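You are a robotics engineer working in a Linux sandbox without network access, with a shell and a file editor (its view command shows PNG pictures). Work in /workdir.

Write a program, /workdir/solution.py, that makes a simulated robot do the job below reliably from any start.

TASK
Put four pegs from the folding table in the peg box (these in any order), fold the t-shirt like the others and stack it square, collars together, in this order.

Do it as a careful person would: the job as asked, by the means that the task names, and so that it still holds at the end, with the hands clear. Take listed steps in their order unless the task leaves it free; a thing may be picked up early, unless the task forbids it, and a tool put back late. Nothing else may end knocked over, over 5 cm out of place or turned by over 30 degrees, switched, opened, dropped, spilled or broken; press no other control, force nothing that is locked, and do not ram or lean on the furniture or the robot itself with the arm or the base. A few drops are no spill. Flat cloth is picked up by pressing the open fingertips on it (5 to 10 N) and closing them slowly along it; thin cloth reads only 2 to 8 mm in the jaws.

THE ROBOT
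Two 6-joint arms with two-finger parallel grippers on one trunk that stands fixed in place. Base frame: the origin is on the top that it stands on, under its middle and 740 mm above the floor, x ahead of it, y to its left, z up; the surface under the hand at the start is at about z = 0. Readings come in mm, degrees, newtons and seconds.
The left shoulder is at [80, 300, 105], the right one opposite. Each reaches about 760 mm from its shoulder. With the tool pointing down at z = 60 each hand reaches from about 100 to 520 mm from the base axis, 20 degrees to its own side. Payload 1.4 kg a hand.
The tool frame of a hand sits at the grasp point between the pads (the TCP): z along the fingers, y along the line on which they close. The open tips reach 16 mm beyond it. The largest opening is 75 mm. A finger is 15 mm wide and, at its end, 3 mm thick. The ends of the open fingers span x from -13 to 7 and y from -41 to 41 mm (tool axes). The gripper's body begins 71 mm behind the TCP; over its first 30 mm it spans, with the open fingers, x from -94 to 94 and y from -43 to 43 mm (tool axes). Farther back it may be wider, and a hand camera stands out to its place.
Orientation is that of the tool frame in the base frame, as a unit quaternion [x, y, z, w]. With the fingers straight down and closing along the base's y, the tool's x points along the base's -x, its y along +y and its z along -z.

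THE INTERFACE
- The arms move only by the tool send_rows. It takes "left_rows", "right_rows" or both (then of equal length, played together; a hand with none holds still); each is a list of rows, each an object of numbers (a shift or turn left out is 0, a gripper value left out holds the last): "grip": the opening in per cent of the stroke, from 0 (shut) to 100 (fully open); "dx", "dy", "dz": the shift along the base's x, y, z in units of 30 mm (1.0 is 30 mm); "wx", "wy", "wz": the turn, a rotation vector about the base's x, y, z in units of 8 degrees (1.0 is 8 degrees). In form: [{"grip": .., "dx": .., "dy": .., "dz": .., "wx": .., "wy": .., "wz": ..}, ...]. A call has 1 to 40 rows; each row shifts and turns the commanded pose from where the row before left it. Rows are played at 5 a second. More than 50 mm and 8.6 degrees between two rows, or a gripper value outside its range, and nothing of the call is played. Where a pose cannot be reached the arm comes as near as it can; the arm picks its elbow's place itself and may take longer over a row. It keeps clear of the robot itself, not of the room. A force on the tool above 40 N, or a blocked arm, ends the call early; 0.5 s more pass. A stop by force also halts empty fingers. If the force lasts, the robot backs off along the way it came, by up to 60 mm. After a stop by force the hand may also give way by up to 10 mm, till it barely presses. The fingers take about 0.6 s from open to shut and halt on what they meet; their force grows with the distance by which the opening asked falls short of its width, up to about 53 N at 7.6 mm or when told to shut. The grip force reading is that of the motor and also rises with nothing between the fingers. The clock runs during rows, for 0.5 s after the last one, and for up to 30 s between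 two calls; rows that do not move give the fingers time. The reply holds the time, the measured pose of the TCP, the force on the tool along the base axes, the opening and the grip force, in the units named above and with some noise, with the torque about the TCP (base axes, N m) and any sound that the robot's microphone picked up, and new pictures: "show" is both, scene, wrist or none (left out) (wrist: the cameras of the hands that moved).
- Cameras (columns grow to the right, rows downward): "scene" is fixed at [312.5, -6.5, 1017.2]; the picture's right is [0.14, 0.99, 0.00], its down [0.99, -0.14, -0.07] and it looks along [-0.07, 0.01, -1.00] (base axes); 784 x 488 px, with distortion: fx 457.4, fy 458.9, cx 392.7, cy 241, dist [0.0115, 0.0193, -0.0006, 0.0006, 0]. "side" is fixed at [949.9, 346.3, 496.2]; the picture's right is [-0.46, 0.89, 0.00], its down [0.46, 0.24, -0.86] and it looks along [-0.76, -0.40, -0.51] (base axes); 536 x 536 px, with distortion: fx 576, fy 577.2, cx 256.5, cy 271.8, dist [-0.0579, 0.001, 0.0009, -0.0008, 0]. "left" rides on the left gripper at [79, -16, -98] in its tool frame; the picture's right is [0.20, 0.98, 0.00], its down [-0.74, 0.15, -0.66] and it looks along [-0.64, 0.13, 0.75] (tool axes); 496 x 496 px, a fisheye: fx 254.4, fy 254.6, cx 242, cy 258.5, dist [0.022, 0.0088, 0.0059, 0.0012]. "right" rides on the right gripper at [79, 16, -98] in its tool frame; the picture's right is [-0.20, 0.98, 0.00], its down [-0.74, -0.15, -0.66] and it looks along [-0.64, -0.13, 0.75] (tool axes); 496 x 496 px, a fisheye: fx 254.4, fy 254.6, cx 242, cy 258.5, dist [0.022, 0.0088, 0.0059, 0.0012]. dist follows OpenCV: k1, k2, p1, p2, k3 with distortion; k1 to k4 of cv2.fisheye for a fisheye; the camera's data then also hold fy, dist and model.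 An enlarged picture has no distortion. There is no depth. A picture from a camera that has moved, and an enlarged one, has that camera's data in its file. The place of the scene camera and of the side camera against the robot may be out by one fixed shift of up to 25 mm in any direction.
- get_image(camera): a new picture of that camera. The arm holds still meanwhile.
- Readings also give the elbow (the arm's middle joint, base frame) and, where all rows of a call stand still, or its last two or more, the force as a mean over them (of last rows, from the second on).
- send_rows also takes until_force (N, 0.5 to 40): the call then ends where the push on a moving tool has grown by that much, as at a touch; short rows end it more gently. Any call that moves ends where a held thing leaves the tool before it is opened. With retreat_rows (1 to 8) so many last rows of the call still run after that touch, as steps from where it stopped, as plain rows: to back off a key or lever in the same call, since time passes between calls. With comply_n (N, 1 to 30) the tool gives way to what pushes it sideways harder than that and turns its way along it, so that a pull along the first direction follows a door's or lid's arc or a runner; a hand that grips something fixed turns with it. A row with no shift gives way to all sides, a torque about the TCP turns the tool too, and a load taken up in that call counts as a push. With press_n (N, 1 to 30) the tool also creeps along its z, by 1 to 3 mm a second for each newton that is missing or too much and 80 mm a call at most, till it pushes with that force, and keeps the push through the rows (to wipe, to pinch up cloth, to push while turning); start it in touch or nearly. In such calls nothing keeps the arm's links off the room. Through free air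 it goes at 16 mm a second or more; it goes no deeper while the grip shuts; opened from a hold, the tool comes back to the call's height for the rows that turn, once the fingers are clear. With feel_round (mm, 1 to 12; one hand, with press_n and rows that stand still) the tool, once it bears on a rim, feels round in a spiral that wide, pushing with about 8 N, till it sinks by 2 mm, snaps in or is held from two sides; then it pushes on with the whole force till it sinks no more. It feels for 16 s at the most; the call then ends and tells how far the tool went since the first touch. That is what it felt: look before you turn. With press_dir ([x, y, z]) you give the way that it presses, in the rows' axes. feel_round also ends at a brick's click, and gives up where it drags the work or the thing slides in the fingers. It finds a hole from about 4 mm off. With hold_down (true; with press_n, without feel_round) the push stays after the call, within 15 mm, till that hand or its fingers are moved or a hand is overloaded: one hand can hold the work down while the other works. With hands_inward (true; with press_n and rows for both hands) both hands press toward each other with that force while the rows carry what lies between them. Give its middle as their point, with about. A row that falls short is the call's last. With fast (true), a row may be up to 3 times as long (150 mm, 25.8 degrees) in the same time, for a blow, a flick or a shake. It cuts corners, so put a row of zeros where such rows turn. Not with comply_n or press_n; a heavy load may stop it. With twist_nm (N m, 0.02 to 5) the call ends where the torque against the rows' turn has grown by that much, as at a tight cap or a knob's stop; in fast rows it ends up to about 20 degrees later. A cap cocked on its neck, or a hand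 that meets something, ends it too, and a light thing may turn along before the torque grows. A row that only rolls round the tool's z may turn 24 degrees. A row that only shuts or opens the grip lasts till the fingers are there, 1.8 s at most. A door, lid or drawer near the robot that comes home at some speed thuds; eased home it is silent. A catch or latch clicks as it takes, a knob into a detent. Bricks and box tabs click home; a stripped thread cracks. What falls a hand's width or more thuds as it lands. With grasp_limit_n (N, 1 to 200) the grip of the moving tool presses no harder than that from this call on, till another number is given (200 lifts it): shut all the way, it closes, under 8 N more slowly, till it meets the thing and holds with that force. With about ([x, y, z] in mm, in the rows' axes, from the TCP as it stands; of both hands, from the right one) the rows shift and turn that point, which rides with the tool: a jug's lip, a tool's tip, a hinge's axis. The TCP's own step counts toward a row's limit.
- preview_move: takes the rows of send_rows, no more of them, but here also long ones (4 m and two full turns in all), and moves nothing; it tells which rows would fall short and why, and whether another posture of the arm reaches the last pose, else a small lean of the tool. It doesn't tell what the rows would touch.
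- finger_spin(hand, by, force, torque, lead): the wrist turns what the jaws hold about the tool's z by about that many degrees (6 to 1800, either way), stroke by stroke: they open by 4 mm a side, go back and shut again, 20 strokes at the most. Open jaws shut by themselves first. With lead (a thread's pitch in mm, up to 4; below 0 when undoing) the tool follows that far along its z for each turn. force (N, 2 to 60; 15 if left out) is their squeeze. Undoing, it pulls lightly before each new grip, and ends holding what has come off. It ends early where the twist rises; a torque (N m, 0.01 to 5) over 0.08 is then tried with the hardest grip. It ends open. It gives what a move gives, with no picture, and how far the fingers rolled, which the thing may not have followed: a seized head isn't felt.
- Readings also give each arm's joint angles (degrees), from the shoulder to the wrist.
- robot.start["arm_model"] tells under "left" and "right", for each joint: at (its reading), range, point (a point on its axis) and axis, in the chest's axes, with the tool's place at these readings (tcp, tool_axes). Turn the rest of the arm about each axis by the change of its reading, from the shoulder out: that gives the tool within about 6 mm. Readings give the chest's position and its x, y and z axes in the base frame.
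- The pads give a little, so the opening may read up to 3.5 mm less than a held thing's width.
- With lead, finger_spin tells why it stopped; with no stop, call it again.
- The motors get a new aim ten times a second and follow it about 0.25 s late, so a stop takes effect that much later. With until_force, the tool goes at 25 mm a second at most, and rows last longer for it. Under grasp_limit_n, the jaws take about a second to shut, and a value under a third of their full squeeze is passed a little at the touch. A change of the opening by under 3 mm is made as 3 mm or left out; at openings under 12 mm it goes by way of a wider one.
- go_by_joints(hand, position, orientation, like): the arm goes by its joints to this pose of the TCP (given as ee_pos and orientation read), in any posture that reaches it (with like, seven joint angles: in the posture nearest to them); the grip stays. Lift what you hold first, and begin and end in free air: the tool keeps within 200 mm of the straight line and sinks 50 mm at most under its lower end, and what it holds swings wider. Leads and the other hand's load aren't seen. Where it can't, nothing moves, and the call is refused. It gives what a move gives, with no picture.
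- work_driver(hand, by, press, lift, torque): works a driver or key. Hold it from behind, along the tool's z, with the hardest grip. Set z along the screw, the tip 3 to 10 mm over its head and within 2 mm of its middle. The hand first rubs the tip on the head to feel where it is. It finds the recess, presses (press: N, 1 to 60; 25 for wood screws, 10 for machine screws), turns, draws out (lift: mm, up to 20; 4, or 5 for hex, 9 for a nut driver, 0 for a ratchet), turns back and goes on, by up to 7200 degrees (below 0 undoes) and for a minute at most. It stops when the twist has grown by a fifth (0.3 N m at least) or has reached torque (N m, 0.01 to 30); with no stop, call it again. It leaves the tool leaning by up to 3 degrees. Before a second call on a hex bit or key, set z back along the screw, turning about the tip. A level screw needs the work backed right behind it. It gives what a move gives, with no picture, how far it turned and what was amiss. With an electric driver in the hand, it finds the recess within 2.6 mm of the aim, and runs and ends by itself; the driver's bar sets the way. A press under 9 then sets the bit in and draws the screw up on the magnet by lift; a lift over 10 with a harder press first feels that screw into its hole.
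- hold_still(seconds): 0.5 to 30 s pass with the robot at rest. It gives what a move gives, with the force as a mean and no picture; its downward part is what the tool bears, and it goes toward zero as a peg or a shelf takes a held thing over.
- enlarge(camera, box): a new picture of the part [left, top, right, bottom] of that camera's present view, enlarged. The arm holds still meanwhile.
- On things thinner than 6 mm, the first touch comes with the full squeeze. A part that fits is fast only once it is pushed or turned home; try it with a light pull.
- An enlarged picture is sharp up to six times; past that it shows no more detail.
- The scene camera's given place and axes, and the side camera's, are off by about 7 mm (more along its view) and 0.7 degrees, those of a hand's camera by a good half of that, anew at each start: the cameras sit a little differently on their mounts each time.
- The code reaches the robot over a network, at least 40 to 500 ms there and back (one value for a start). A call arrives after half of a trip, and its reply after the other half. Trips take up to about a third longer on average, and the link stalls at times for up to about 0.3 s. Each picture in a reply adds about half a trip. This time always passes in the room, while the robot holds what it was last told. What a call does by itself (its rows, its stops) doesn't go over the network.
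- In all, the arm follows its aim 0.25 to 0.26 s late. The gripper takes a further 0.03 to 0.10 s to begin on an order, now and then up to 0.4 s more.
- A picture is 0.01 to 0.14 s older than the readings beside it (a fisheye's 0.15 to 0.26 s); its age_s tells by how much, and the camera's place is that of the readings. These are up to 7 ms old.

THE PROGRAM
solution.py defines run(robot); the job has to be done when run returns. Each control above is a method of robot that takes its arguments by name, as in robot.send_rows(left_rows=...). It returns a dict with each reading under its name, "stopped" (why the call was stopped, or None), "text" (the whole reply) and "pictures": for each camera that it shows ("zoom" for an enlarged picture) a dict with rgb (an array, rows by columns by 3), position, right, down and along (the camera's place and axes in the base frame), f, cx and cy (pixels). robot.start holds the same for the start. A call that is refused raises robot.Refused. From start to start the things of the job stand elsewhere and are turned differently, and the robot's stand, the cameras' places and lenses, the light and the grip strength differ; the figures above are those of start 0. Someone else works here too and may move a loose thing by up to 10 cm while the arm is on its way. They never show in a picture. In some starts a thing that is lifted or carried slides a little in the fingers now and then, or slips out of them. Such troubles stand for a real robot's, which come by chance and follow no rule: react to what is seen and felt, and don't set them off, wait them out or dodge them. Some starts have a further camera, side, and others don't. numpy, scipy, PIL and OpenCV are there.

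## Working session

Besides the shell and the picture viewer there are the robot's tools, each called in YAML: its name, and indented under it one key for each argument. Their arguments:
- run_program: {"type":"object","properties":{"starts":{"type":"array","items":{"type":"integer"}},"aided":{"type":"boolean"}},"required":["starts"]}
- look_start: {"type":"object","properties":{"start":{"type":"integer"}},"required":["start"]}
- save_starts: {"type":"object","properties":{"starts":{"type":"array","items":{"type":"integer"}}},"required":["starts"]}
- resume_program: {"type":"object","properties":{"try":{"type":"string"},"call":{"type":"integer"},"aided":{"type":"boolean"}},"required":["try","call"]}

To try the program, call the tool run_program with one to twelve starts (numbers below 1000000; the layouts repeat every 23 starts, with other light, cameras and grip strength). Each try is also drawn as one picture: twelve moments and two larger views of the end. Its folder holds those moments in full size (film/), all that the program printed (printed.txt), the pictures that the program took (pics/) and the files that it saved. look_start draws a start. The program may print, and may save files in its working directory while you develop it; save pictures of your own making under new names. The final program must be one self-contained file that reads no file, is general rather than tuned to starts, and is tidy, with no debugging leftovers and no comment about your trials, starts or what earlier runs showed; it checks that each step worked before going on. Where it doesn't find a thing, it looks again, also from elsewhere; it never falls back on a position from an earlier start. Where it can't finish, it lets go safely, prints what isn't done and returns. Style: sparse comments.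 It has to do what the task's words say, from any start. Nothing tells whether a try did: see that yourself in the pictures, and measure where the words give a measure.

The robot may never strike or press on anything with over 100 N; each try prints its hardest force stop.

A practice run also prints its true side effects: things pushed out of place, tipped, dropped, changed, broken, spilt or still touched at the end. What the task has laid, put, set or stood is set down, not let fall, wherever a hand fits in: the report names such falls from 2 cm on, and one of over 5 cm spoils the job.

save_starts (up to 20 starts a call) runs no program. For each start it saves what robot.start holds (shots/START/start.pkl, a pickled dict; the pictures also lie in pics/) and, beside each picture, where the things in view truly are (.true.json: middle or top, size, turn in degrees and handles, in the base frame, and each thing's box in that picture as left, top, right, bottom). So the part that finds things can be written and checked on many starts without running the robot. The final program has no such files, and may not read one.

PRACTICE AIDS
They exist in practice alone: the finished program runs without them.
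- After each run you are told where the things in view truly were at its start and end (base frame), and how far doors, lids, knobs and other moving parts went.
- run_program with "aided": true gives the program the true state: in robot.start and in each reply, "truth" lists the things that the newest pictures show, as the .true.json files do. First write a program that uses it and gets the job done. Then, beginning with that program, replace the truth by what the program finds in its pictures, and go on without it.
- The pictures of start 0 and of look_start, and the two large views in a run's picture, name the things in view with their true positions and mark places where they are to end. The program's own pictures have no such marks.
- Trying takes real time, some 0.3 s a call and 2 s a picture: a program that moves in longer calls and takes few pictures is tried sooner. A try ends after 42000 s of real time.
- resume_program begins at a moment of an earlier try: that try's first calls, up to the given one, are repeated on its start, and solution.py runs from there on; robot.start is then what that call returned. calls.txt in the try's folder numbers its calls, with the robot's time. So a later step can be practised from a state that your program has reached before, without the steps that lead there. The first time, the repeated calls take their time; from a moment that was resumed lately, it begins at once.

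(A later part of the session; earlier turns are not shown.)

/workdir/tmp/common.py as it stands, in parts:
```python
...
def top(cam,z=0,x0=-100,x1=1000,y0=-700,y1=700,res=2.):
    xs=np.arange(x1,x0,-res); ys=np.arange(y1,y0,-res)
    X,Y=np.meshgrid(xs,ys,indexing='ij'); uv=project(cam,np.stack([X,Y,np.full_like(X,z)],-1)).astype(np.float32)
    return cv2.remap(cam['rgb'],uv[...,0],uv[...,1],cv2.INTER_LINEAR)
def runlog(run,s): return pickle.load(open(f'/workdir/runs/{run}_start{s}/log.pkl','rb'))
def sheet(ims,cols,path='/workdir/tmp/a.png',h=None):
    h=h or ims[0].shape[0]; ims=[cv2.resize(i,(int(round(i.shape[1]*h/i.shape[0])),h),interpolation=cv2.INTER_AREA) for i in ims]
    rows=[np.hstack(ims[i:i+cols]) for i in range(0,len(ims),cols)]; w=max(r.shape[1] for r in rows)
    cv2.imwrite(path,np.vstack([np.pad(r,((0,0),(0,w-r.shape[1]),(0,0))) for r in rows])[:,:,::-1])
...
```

View /workdir/tmp/a.png

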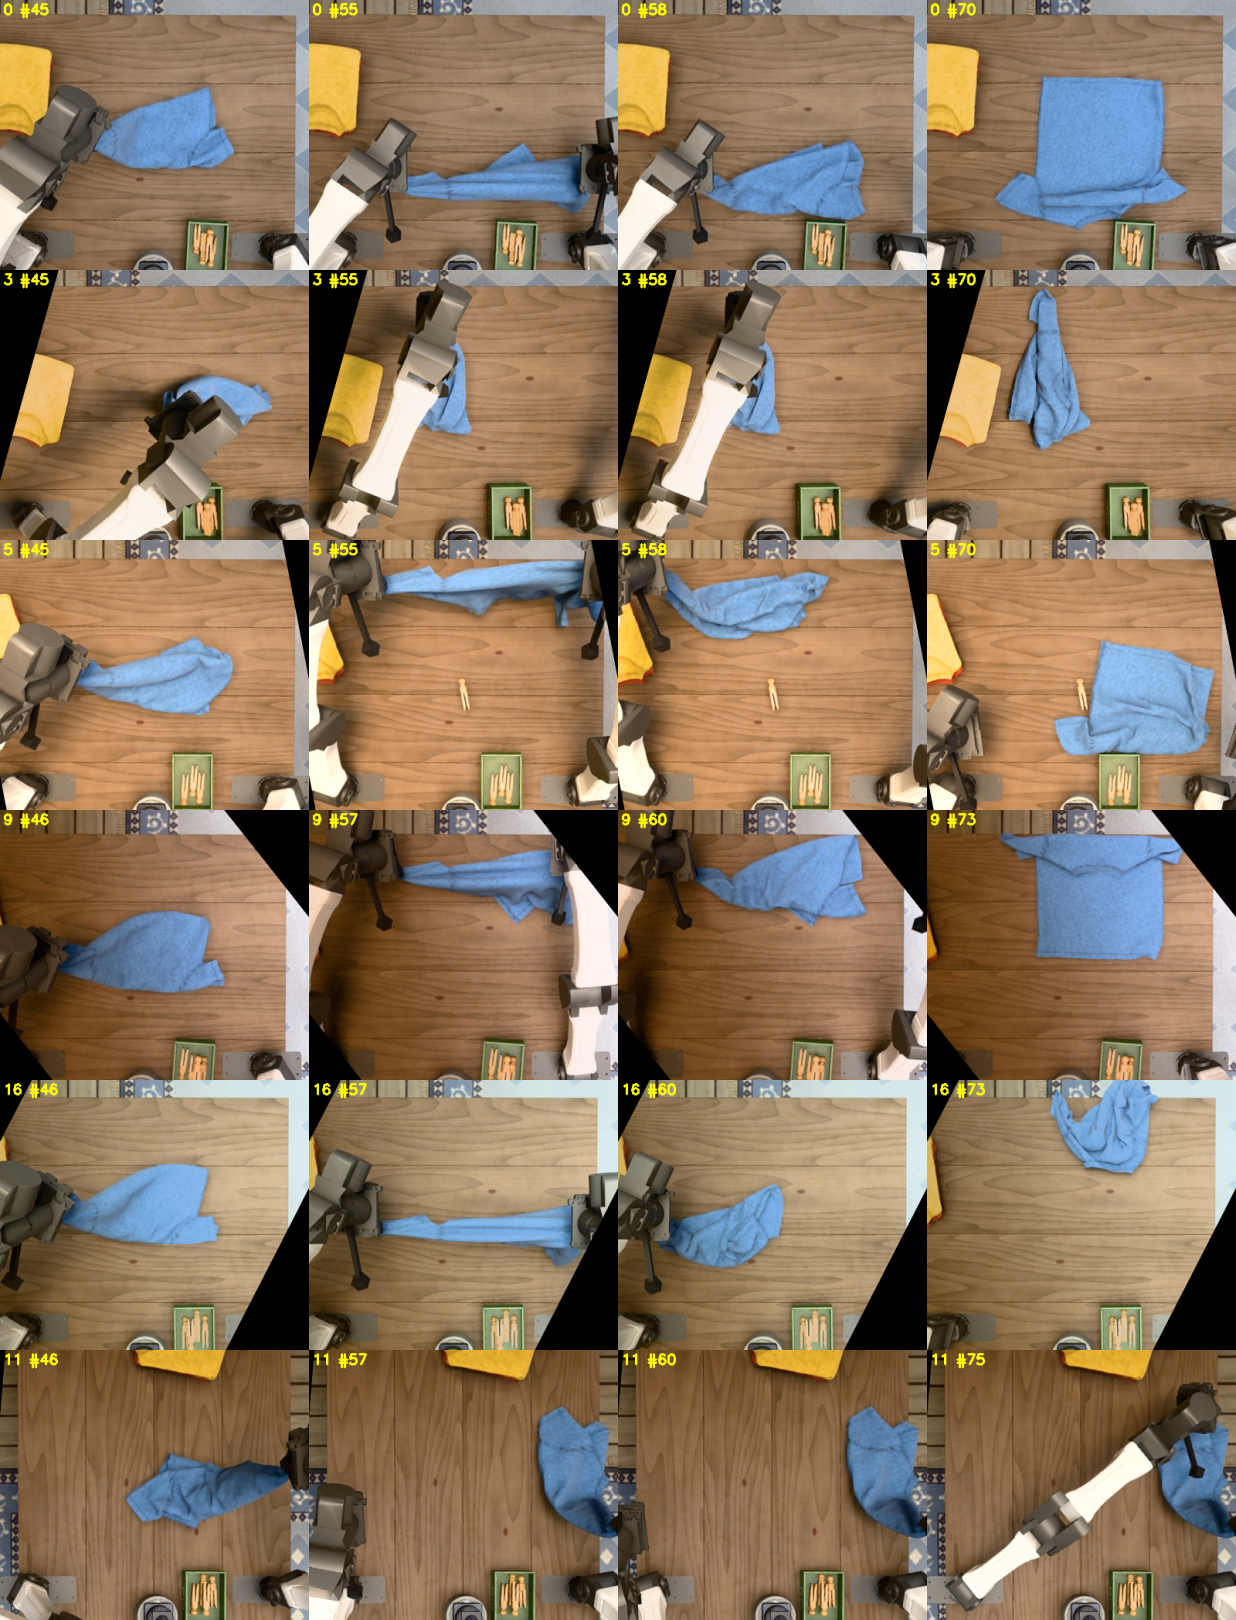

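```bash
cd /workdir; python3 - <<'E'
import sys; sys.path.insert(0,'tmp')
from common import *
ims=[]
st,log=runlog('005',0)
z=log[-2][2]['pictures']['zoom']
im=top(z,z=3,x0=60,x1=540,y0=-340,y1=260,res=0.75)
f=im.astype(int); m=((f[...,2]>f[...,0]+15)).astype(np.uint8)
c=max(cv2.findContours(m,cv2.RETR_EXTERNAL,cv2.CHAIN_APPROX_NONE)[0],key=len); p=cv2.approxPolyDP(c,5,True)[:,0]
P=np.c_[540-p[:,1]*.75,260-p[:,0]*.75]; print(P.round().tolist(), cv2.contourArea(c)*.75**2)
ims.append(im)
st,log=runlog('005',21)
z=log[-2][2]['pictures']['zoom']
im=top(z,z=3,x0=250,x1=730,y0=-500,y1=100,res=0.75); ims.append(im)
f=im.astype(int); m=((f[...,2]>f[...,0]+15)).astype(np.uint8)
for s in (5,3,2,14):
    st,log=runlog('005',s); ims.append(log[-1][2]['pictures']['zoom']['rgb'])
sheet(ims,2,h=400)
E
grep -E 'pinch|#4[6-9]|#5[0-3]' runs/005_start3/log.txt | cut -c1-220 | head -12;  grep -E '#6[0-9]' runs/005_start16/log.txt | cut -c1-220; grep -h 'stopped' runs/005_*/log.txt | cut -c1-230
```

```text
[[188.0, 204.0], [170.0, 188.0], [152.0, 146.0], [116.0, 12.0], [105.0, -12.0], [129.0, -55.0], [134.0, -117.0], [146.0, -122.0], [173.0, -160.0], [177.0, -229.0], [201.0, -288.0], [210.0, -290.0], [235.0, -254.0], [266.0, -230.0], [267.0, -221.0], [368.0, -233.0], [488.0, -227.0], [500.0, -117.0], [502.0, 82.0], [246.0, 102.0], [252.0, 142.0]] 126518.34375
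pinch {'left': True}
  #46 t=101.7 +113s send_rows 14 r[364, -285, 76] w35.1 F[0, -1, 1]
  #47 t=102.9 +50s send_rows 3 r[365, -284, 23] w35.1 F[1, 0, 4]
  #48 t=105.1 +103s send_rows 7 r[361, -284, 26] w13.0 F[0, 0, 1] stopped in row 5 (right hand): the held thing left the tool; the commanded pose is now the measured one
  #49 t=106.1 +48s send_rows 2 r[361, -285, 82] w13.0 F[-5, 2, -3]
pinch {'right': True}
  #50 t=109.2 +134s send_rows 13 l[347, 34, 446] w1.9 F[0, -1, -1] r[350, -381, 463] w13.0 F[2, -1, 8]
  #51 t=110.0 +33s send_rows 1 l[347, 49, 448] w1.9 F[0, -2, 1] r[350, -396, 464] w13.0 F[2, 0, 8]
  #52 t=110.8 +35s send_rows 1 l[347, 63, 449] w1.9 F[3, -5, 8] r[348, -408, 462] w13.0 F[-1, 2, -5]
  #53 t=111.7 +33s send_rows 1 l[347, 76, 451] w1.9 F[0, -2, 0] r[351, -423, 466] w13.0 F[0, -1, 4]
pinch {'right': True}
  #60 t=112.5 +47s send_rows 2 r[292, -387, 259] w39.8 F[-3, 1, -7]
  #61 t=115.8 +150s send_rows 8 r[320, 34, 72] w54.8 F[0, 1, 1]
  #62 t=117.2 +79s send_rows 4 r[319, 36, 26] w54.6 F[2, 1, 9]
  #63 t=119.3 +133s send_rows 5 r[318, 42, 26] w8.9 F[-2, -1, 5]
  #64 t=120.3 +50s send_rows 2 r[318, 37, 83] w8.6 F[-5, -7, -4]
  #65 t=121.1 +35s send_rows 11 l[292, 198, 188] w2.2 F[2, -1, 0] r[320, 35, 143] w8.6 F[-1, -3, -4] left hand out of reach, approached as far as the arm can: row 1 (row 1: joint 4 at its end (1 is at the shoulder); shor
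  #66 t=122.2 +49s send_rows 4 l[293, 202, 189] w2.2 F[-2, 2, -3] r[320, 30, 138] w8.6 F[0, 0, 0] stopped in row 1 (right hand): the force on the tool changed by as much as was asked; the commanded pose now lies on the r
  #67 t=124.0 +79s send_rows 6 l[296, 200, 191] w2.2 F[0, 0, 0] r[320, 30, 138] w8.6 F[0, 2, 0]
  #68 t=124.8 +41s send_rows 1 l[296, 200, 191] w2.2 F[1, 0, 0] r[320, 30, 138] w8.6 F[1, 1, 0]
  #69 t=None +10s get_image side 
  #49 t=121.8 +205s send_rows 7 l[317, -20, 28] w11.9 F[0, 0, 2] stopped in row 5 (left hand): the held thing left the tool; the commanded pose is now the measured one
  #66 t=142.6 +54s send_rows 4 l[334, -14, 486] w2.9 F[-1, -3, -3] r[356, -311, 492] w4.7 F[0, 3, 0] stopped in row 2 (left hand): the force on the tool changed by as much as was asked; the commanded pose now lies on the row's lin
  #11 t=22.2 +4s send_rows 6 r[554, -305, 28] w39.9 F[-7, 0, -2] stops so far: 1, the hardest at 40 N stopped in row 6 (right hand): the force on the tool passed its limit at 40 N (the readings are from after the stop); the comman
  #66 t=148.4 +57s send_rows 4 l[345, 123, 490] w2.6 F[0, -2, 1] r[336, -244, 501] w2.3 F[1, 4, 2] stops so far: 1, the hardest at 40 N stopped in row 2 (left hand): the force on the tool changed by as much as was asked; the comma
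  #66 t=122.2 +49s send_rows 4 l[293, 202, 189] w2.2 F[-2, 2, -3] r[320, 30, 138] w8.6 F[0, 0, 0] stopped in row 1 (right hand): the force on the tool changed by as much as was asked; the commanded pose now lies on the row's line,
  #48 t=105.1 +103s send_rows 7 r[361, -284, 26] w13.0 F[0, 0, 1] stopped in row 5 (right hand): the held thing left the tool; the commanded pose is now the measured one
  #67 t=135.6 +120s send_rows 17 l[599, 72, 37] w1.9 F[-13, 6, -4] r[600, -428, 44] w34.8 F[-12, 2, -4] stops so far: 1, the hardest at 40 N stopped in row 17 (left hand): the force on the tool passed its limit at 40 N (the readin
  #64 t=136.4 +112s send_rows 4 l[363, 196, 453] w1.9 F[0, -4, -2] r[362, -233, 427] w5.7 F[0, 2, 0] stopped in row 3 (left hand): the force on the tool changed by as much as was asked; the commanded pose now lies on the row's lin
  #66 t=143.1 +48s send_rows 4 l[341, 5, 487] w2.2 F[-1, -3, -2] r[350, -343, 497] w4.5 F[0, 2, 0] stopped in row 2 (left hand): the force on the tool changed by as much as was asked; the commanded pose now lies on the row's line,
  #48 t=102.4 +124s send_rows 4 r[355, -211, 20] w55.2 F[0, 0, 1] stops so far: 1, the hardest at 40 N stopped in row 4 (right hand): the force on the tool passed its limit at 40 N (the readings are from after the stop); the comma
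```

View /workdir/tmp/a.png

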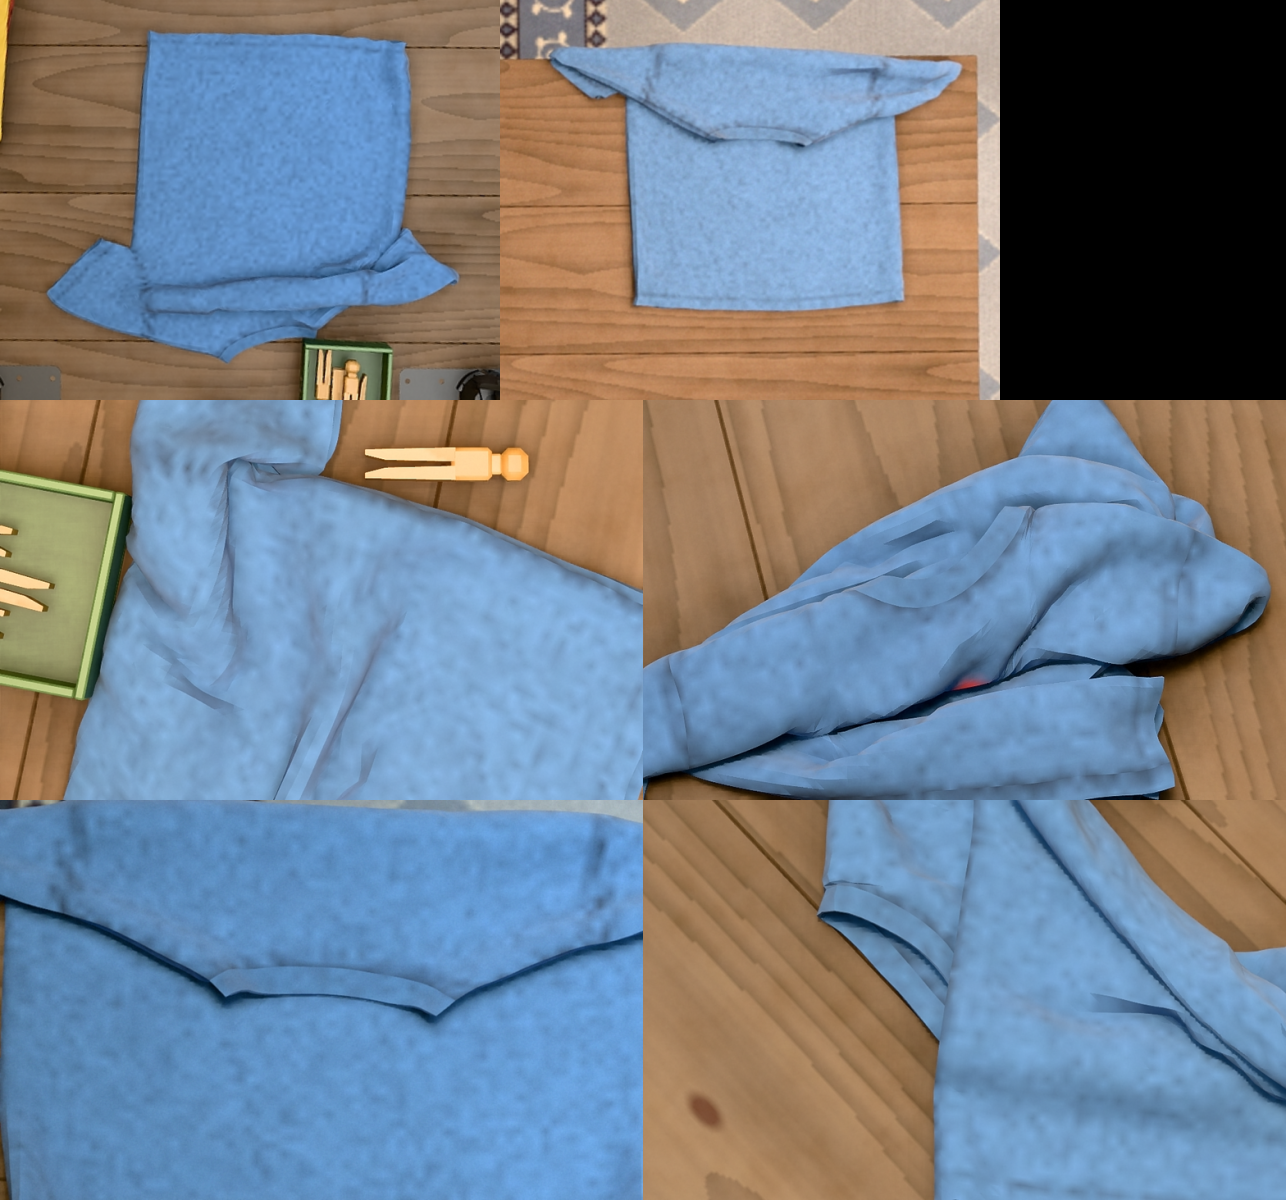

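```bash
cd /workdir && ls -la . src tmp runs | head -120
```

```text
.:
total 56
drwxr-xr-x  8 agent agent  4096 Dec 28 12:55 .
drwxr-xr-x 22 root  root   4096 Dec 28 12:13 ..
drwxr-xr-x  2 agent agent  4096 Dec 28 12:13 pics
drwxr-xr-x 23 agent agent  4096 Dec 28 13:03 runs
drwxr-xr-x 42 agent agent  4096 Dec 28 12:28 shots
-rw-r--r--  1 agent agent 17807 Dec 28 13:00 solution.py
drwxr-xr-x  2 agent agent  4096 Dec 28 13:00 src
drwxr-xr-x  3 agent agent  4096 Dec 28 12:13 start0
drwxr-xr-x  2 agent agent  4096 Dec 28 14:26 tmp

runs:
total 92
drwxr-xr-x 23 agent agent 4096 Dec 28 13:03 .
drwxr-xr-x  8 agent agent 4096 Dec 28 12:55 ..
drwxr-xr-x  4 agent agent 4096 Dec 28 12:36 003_start0
drwxr-xr-x  4 agent agent 4096 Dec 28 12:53 004_start0
drwxr-xr-x  4 agent agent 4096 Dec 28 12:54 004_start11
drwxr-xr-x  4 agent agent 4096 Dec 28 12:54 004_start13
drwxr-xr-x  4 agent agent 4096 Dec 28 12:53 004_start2
drwxr-xr-x  4 agent agent 4096 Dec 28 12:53 004_start20
drwxr-xr-x  4 agent agent 4096 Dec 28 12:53 004_start4
drwxr-xr-x  4 agent agent 4096 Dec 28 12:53 004_start6
drwxr-xr-x  4 agent agent 4096 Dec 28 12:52 004_start9
drwxr-xr-x  4 agent agent 4096 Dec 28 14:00 005_start0
drwxr-xr-x  4 agent agent 4096 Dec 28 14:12 005_start11
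drwxr-xr-x  4 agent agent 4096 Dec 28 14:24 005_start13
drwxr-xr-x  4 agent agent 4096 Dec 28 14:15 005_start14
drwxr-xr-x  4 agent agent 4096 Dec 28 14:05 005_start16
drwxr-xr-x  4 agent agent 4096 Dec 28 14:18 005_start2
drwxr-xr-x  4 agent agent 4096 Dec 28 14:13 005_start21
drwxr-xr-x  4 agent agent 4096 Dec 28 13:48 005_start3
drwxr-xr-x  4 agent agent 4096 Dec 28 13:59 005_start5
drwxr-xr-x  4 agent agent 4096 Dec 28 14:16 005_start6
drwxr-xr-x  4 agent agent 4096 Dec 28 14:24 005_start7
drwxr-xr-x  4 agent agent 4096 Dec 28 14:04 005_start9

src:
total 44
drwxr-xr-x 2 agent agent 4096 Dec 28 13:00 .
drwxr-xr-x 8 agent agent 4096 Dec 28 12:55 ..
-rw-r--r-- 1 agent agent 1004 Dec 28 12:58 devlog.py
-rw-r--r-- 1 agent agent 4705 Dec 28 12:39 exp2.py
-rw-r--r-- 1 agent agent 8319 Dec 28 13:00 exp3.py
-rw-r--r-- 1 agent agent 3586 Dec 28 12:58 kin.py
-rw-r--r-- 1 agent agent 4898 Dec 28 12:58 motion.py

tmp:
total 27732
drwxr-xr-x 2 agent agent    4096 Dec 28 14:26 .
drwxr-xr-x 8 agent agent    4096 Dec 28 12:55 ..
-rw-r--r-- 1 agent agent 1755849 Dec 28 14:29 a.png
-rw-r--r-- 1 agent agent 2312201 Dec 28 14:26 b.png
-rw-r--r-- 1 agent agent   25328 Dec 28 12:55 cal1.pkl
-rw-r--r-- 1 agent agent    4322 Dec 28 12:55 cal1.py
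-rw-r--r-- 1 agent agent    1774 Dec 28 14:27 common.py
-rw-r--r-- 1 agent agent    1887 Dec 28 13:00 dry.py
-rw-r--r-- 1 agent agent    2051 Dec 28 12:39 kin.py
-rw-r--r-- 1 agent agent 3564774 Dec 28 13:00 log.pkl
-rw-r--r-- 1 agent agent   74226 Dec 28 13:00 log.txt
-rw-r--r-- 1 agent agent 3789202 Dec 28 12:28 m0.png
-rw-r--r-- 1 agent agent 3773016 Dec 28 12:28 m12.png
-rw-r--r-- 1 agent agent 3809958 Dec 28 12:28 m18.png
-rw-r--r-- 1 agent agent 3727246 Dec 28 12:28 m6.png
-rw-r--r-- 1 agent agent     680 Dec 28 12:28 mont.py
-rw-r--r-- 1 agent agent     769 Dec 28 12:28 mont2.py
-rw-r--r-- 1 agent agent 2739590 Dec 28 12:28 t0.png
-rw-r--r-- 1 agent agent 2762807 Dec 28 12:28 t12.png
```

```bash
cd /workdir && cat src/kin.py src/motion.py src/devlog.py
```

```text
import math
import time

import cv2
import numpy as np
from scipy import ndimage, optimize
from scipy.spatial.transform import Rotation as Rot

HANDS = ('left', 'right')
SIDE = {'left': 1.0, 'right': -1.0}
OTHER = {'left': 'right', 'right': 'left'}
UPPER, FORE, WRIST, BEND = 264.1, 252.2, 74.1, 13.76
TOOL = np.array([44.0, 0.0, 166.2])
LOW = np.array([-148.0, -88, 2, -88, 2, -118])
HIGH = np.array([173.0, 118, 175, 88, 178, 118])
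UP = np.array([0.0, 0.0, 1.0])


def unit(v):
    v = np.asarray(v, float)
    return v / max(np.linalg.norm(v), 1e-9)


def dist(a, b):
    return float(np.linalg.norm(np.asarray(a, float) - np.asarray(b, float)))


def at(p, z):
    return np.array([p[0], p[1], z], float)


def heading(v):
    return math.degrees(math.atan2(v[1], v[0]))


def way(deg):
    return np.array([math.cos(math.radians(deg)), math.sin(math.radians(deg))])


def wrap(deg, period=360.0):
    return (deg + period / 2) % period - period / 2


def base(hand):
    return np.array([60.0, 300.0 * SIDE[hand]])


def rot_z(deg):
    c, s = way(deg)
    return np.array([[c, -s, 0], [s, c, 0], [0, 0, 1]])


def rot_y(deg):
    c, s = way(deg)
    return np.array([[c, 0, s], [0, 1, 0], [-s, 0, c]])


def joints(hand, p, R):
    """Joint angles for a tool pose, or None beyond the arm's length."""
    s = SIDE[hand]
    w = p - R @ TOOL - at(base(hand), 105.0)
    az = math.atan2(w[1], w[0])
    out = np.array([math.cos(az), math.sin(az), 0.0])
    z = R[:, 2]
    pitch = math.atan2(z @ out, z[2])
    if pitch < -1:
        pitch += 2 * math.pi
    swing = math.asin(max(-1.0, min(1.0, z[1] * out[0] - z[0] * out[1])))
    r = math.hypot(w[0], w[1]) - 20 - WRIST * math.sin(pitch)
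    h = w[2] - WRIST * math.cos(pitch)
    c = (r * r + h * h - UPPER ** 2 - FORE ** 2) / (2 * UPPER * FORE)
    if abs(c) > 1:
        return None
    e = math.acos(c)
    q2 = math.degrees(math.atan2(r, h) - math.atan2(FORE * math.sin(e), UPPER + FORE * c))
    q3 = math.degrees(e) + BEND
    x0 = out * math.cos(pitch) - UP * math.sin(pitch)
    y0 = np.array([z[1] * x0[2] - z[2] * x0[1], z[2] * x0[0] - z[0] * x0[2], z[0] * x0[1] - z[1] * x0[0]])
    q6 = math.degrees(math.atan2(R[:, 0] @ y0, R[:, 0] @ x0))
    return np.array([-s * math.degrees(az), q2, q3, math.degrees(pitch) - q2 - q3,
                     90 + s * math.degrees(swing), -s * q6])


def margin(hand, p, R):
    q = joints(hand, p, R)
    if q is None:
        return -99.0
    return min((q - LOW).min(), (HIGH - q).min(), q[2] - BEND - 14)


def attitude(w):
    """Rotation of a waypoint [x, y, z, yaw, lean x, lean y]; the jaws close across the yaw."""
    a = math.hypot(w[4], w[5])
    toward = math.degrees(math.atan2(w[5], w[4])) if a > 1e-6 else 0.0
    return rot_z(toward) @ rot_y(180 - a) @ rot_z(toward - w[3])


def waypoint(p, z=None, yaw=0.0, lean=(0.0, 0.0)):
    return np.array([p[0], p[1], p[2] if z is None else z, yaw, lean[0], lean[1]], float)


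def fitted(hand, w, room=4.0, most=140):
    """The waypoint, leaned outward just as far as the arm needs; None if out of reach."""
    out = unit(w[:2] - base(hand))
    for extra in range(0, most, 2):
        v = np.array(w, float)
        v[4:] += out * extra
        if margin(hand, v[:3], attitude(v)) > room:
            return v
    return None


def radial(hand, p):
    return heading(np.asarray(p[:2]) - base(hand))


def yaw_across(hand, p, closing, prefer=0.0):
    """The yaw, near the arm's own direction, with which the jaws close along a heading."""
    az = radial(hand, p) + prefer
    return az + wrap(closing + 90 - az, 180)


class Arms:
    """Plays waypoint paths as rows and keeps track of the commanded poses."""

    def __init__(self, robot):
        self.robot = robot
        self.last = robot.start
        self.aim = {}
        for hand in HANDS:
            self.aim[hand] = np.zeros(6)
            self.sync(hand)

    def call(self, name, **args):
        reply = getattr(self.robot, name)(**args)
        if 'left_ee_pos' in reply:
            self.last = reply
        return reply

    def pos(self, hand):
        return np.array(self.last[hand + '_ee_pos'], float)

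    def rot(self, hand):
        return Rot.from_quat(self.last[hand + '_orientation']).as_matrix()

    def width(self, hand):
        return float(self.last[hand + '_width'])

    def sync(self, hand):
        R = self.rot(hand)
        lean = math.degrees(math.acos(max(-1.0, min(1.0, -R[2, 2])))) * unit(R[:2, 2])
        flat = attitude([0, 0, 0, 0, *lean]).T @ R
        az = radial(hand, self.pos(hand))
        self.aim[hand] = waypoint(self.pos(hand), None, az + wrap(-heading(flat[:, 0]) - az), lean)

    def move(self, paths, speed=245.0, grips=None, rest=0, **options):
        """Paths of equal length per hand; grips lists openings in mm, spread over the rows."""
        fast = speed > 250
        step, turn = speed / 5, 8.4 * max(1.0, speed / 250)
        knots = {}
        for hand, path in paths.items():
            path = [np.asarray(w, float) for w in np.atleast_2d(path)]
            knots[hand] = [self.aim[hand]] + [self.within(hand, w) for w in path]
        track = {hand: [k[0]] for hand, k in knots.items()}
        for i in range(len(next(iter(knots.values()))) - 1):
            count = max(self.size(k[i], k[i + 1], step, turn) for k in knots.values())
            for j in range(1, count + 1):
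                goal = {h: self.within(h, k[i] + (k[i + 1] - k[i]) * j / count, 2.0) for h, k in knots.items()}
                limit = (147.0, 25.0) if fast else (49.5, 8.5)
                parts = max(self.size(track[h][-1], goal[h], *limit) for h in knots)
                for hand in knots:
                    track[hand] += list(np.linspace(track[hand][-1], goal[hand], parts + 1)[1:])
        rows = {hand: self.rows(t, (grips or {}).get(hand), rest) for hand, t in track.items()}
        total = len(next(iter(rows.values())))
        show = options.pop('show', None)
        if fast:
            options['fast'] = True
        for first in range(0, total, 40):
            if show and first + 40 >= total:
                options['show'] = show
            reply = self.call('send_rows', **{h + '_rows': r[first:first + 40] for h, r in rows.items()}, **options)
            self.short = bool(reply.get('stopped')) or 'approached as far' in reply.get('text', '')
            for hand in rows:
                self.aim[hand] = track[hand][min(first + 40, len(track[hand]) - 1)]
                if self.short or 'press_n' in options or dist(self.pos(hand), self.aim[hand][:3]) > 45:
                    self.sync(hand)
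            if self.short:
                break
        return reply

    @staticmethod
    def within(hand, w, room=4.0):
        w = np.array(w, float)
        for _ in range(40):
            v = fitted(hand, w, room)
            if v is not None:
                return v
            home = np.array([*(base(hand) + 380 * unit(w[:2] - base(hand))), 200.0])
            w[:3] += 10 * unit(home - w[:3])
            w[3] += np.clip(radial(hand, w) - w[3], -2, 2)
        return w

    @staticmethod
    def size(a, b, step, turn):
        angle = math.degrees(Rot.from_matrix(attitude(b) @ attitude(a).T).magnitude())
        return max(1, math.ceil(max(dist(a[:3], b[:3]) / step, angle / turn, abs(b[3] - a[3]) / turn)))

    @staticmethod
    def rows(track, grips, rest):
        rows = []
        for a, b in zip(track, track[1:]):
            shift = (b[:3] - a[:3]) / 30
            spin = Rot.from_matrix(attitude(b) @ attitude(a).T).as_rotvec(degrees=True) / 8
            rows.append(dict(zip(('dx', 'dy', 'dz', 'wx', 'wy', 'wz'), map(float, (*shift, *spin)))))
        if grips is not None:
            grips = np.atleast_1d(grips)
            for i, opening in enumerate(grips):
                if not np.isnan(opening):
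                    rows[i * len(rows) // len(grips)]['grip'] = float(np.clip(opening / 0.75, 0, 100))
        return rows + [{'dz': 0.0} for _ in range(rest)]

    def here(self, hand, z=None, shift=(0, 0, 0)):
        w = self.aim[hand].copy()
        w[:3] += shift
        if z is not None:
            w[2] = z
        return w

    def jaws(self, openings, **options):
        """Steps the openings row by row; the slight creep keeps each row at its usual length."""
        paths = {h: [self.here(h, shift=(0, 0, -0.1 * (i + 1))) for i in range(len(o))] for h, o in openings.items()}
        return self.move(paths, grips=openings, **options)


import pickle
_LOG = []
_T0 = time.time()
_F = []
def note(*a):
    if not _F: _F.append(open('log.txt', 'w'))
    print(*[np.round(x, 1) if isinstance(x, (np.ndarray, float)) else x for x in a], file=_F[0], flush=True)
_call = Arms.call
def _logged(self, name, **kw):
    t = time.time()
    r = _call(self, name, **kw)
    notes = [l[:150] for l in r['text'].split('\n') if not l.startswith(('left_', 'right_', 'chest', 'time', 'left joints', 'right joints', 'taken'))]
    hands = [h for h in HANDS if h + '_rows' in kw]
    st = ' '.join(f"{h[0]}{np.round(r[h+'_ee_pos']).astype(int).tolist()} w{r[h+'_width']} F{np.round(r[h+'_ft_force']).astype(int).tolist()}" for h in hands)
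    n = len(kw[hands[0] + '_rows']) if hands else kw.get('camera', '')
    note(f"  #{len(_LOG)+1} t={r.get('time')} +{time.time()-t:.0f}s {name} {n} {st}", *notes)
    _LOG.append((name, kw, r))
    return r
Arms.call = _logged
def dump(robot):
    with open('log.pkl', 'wb') as f: pickle.dump((robot.start, _LOG), f)
```

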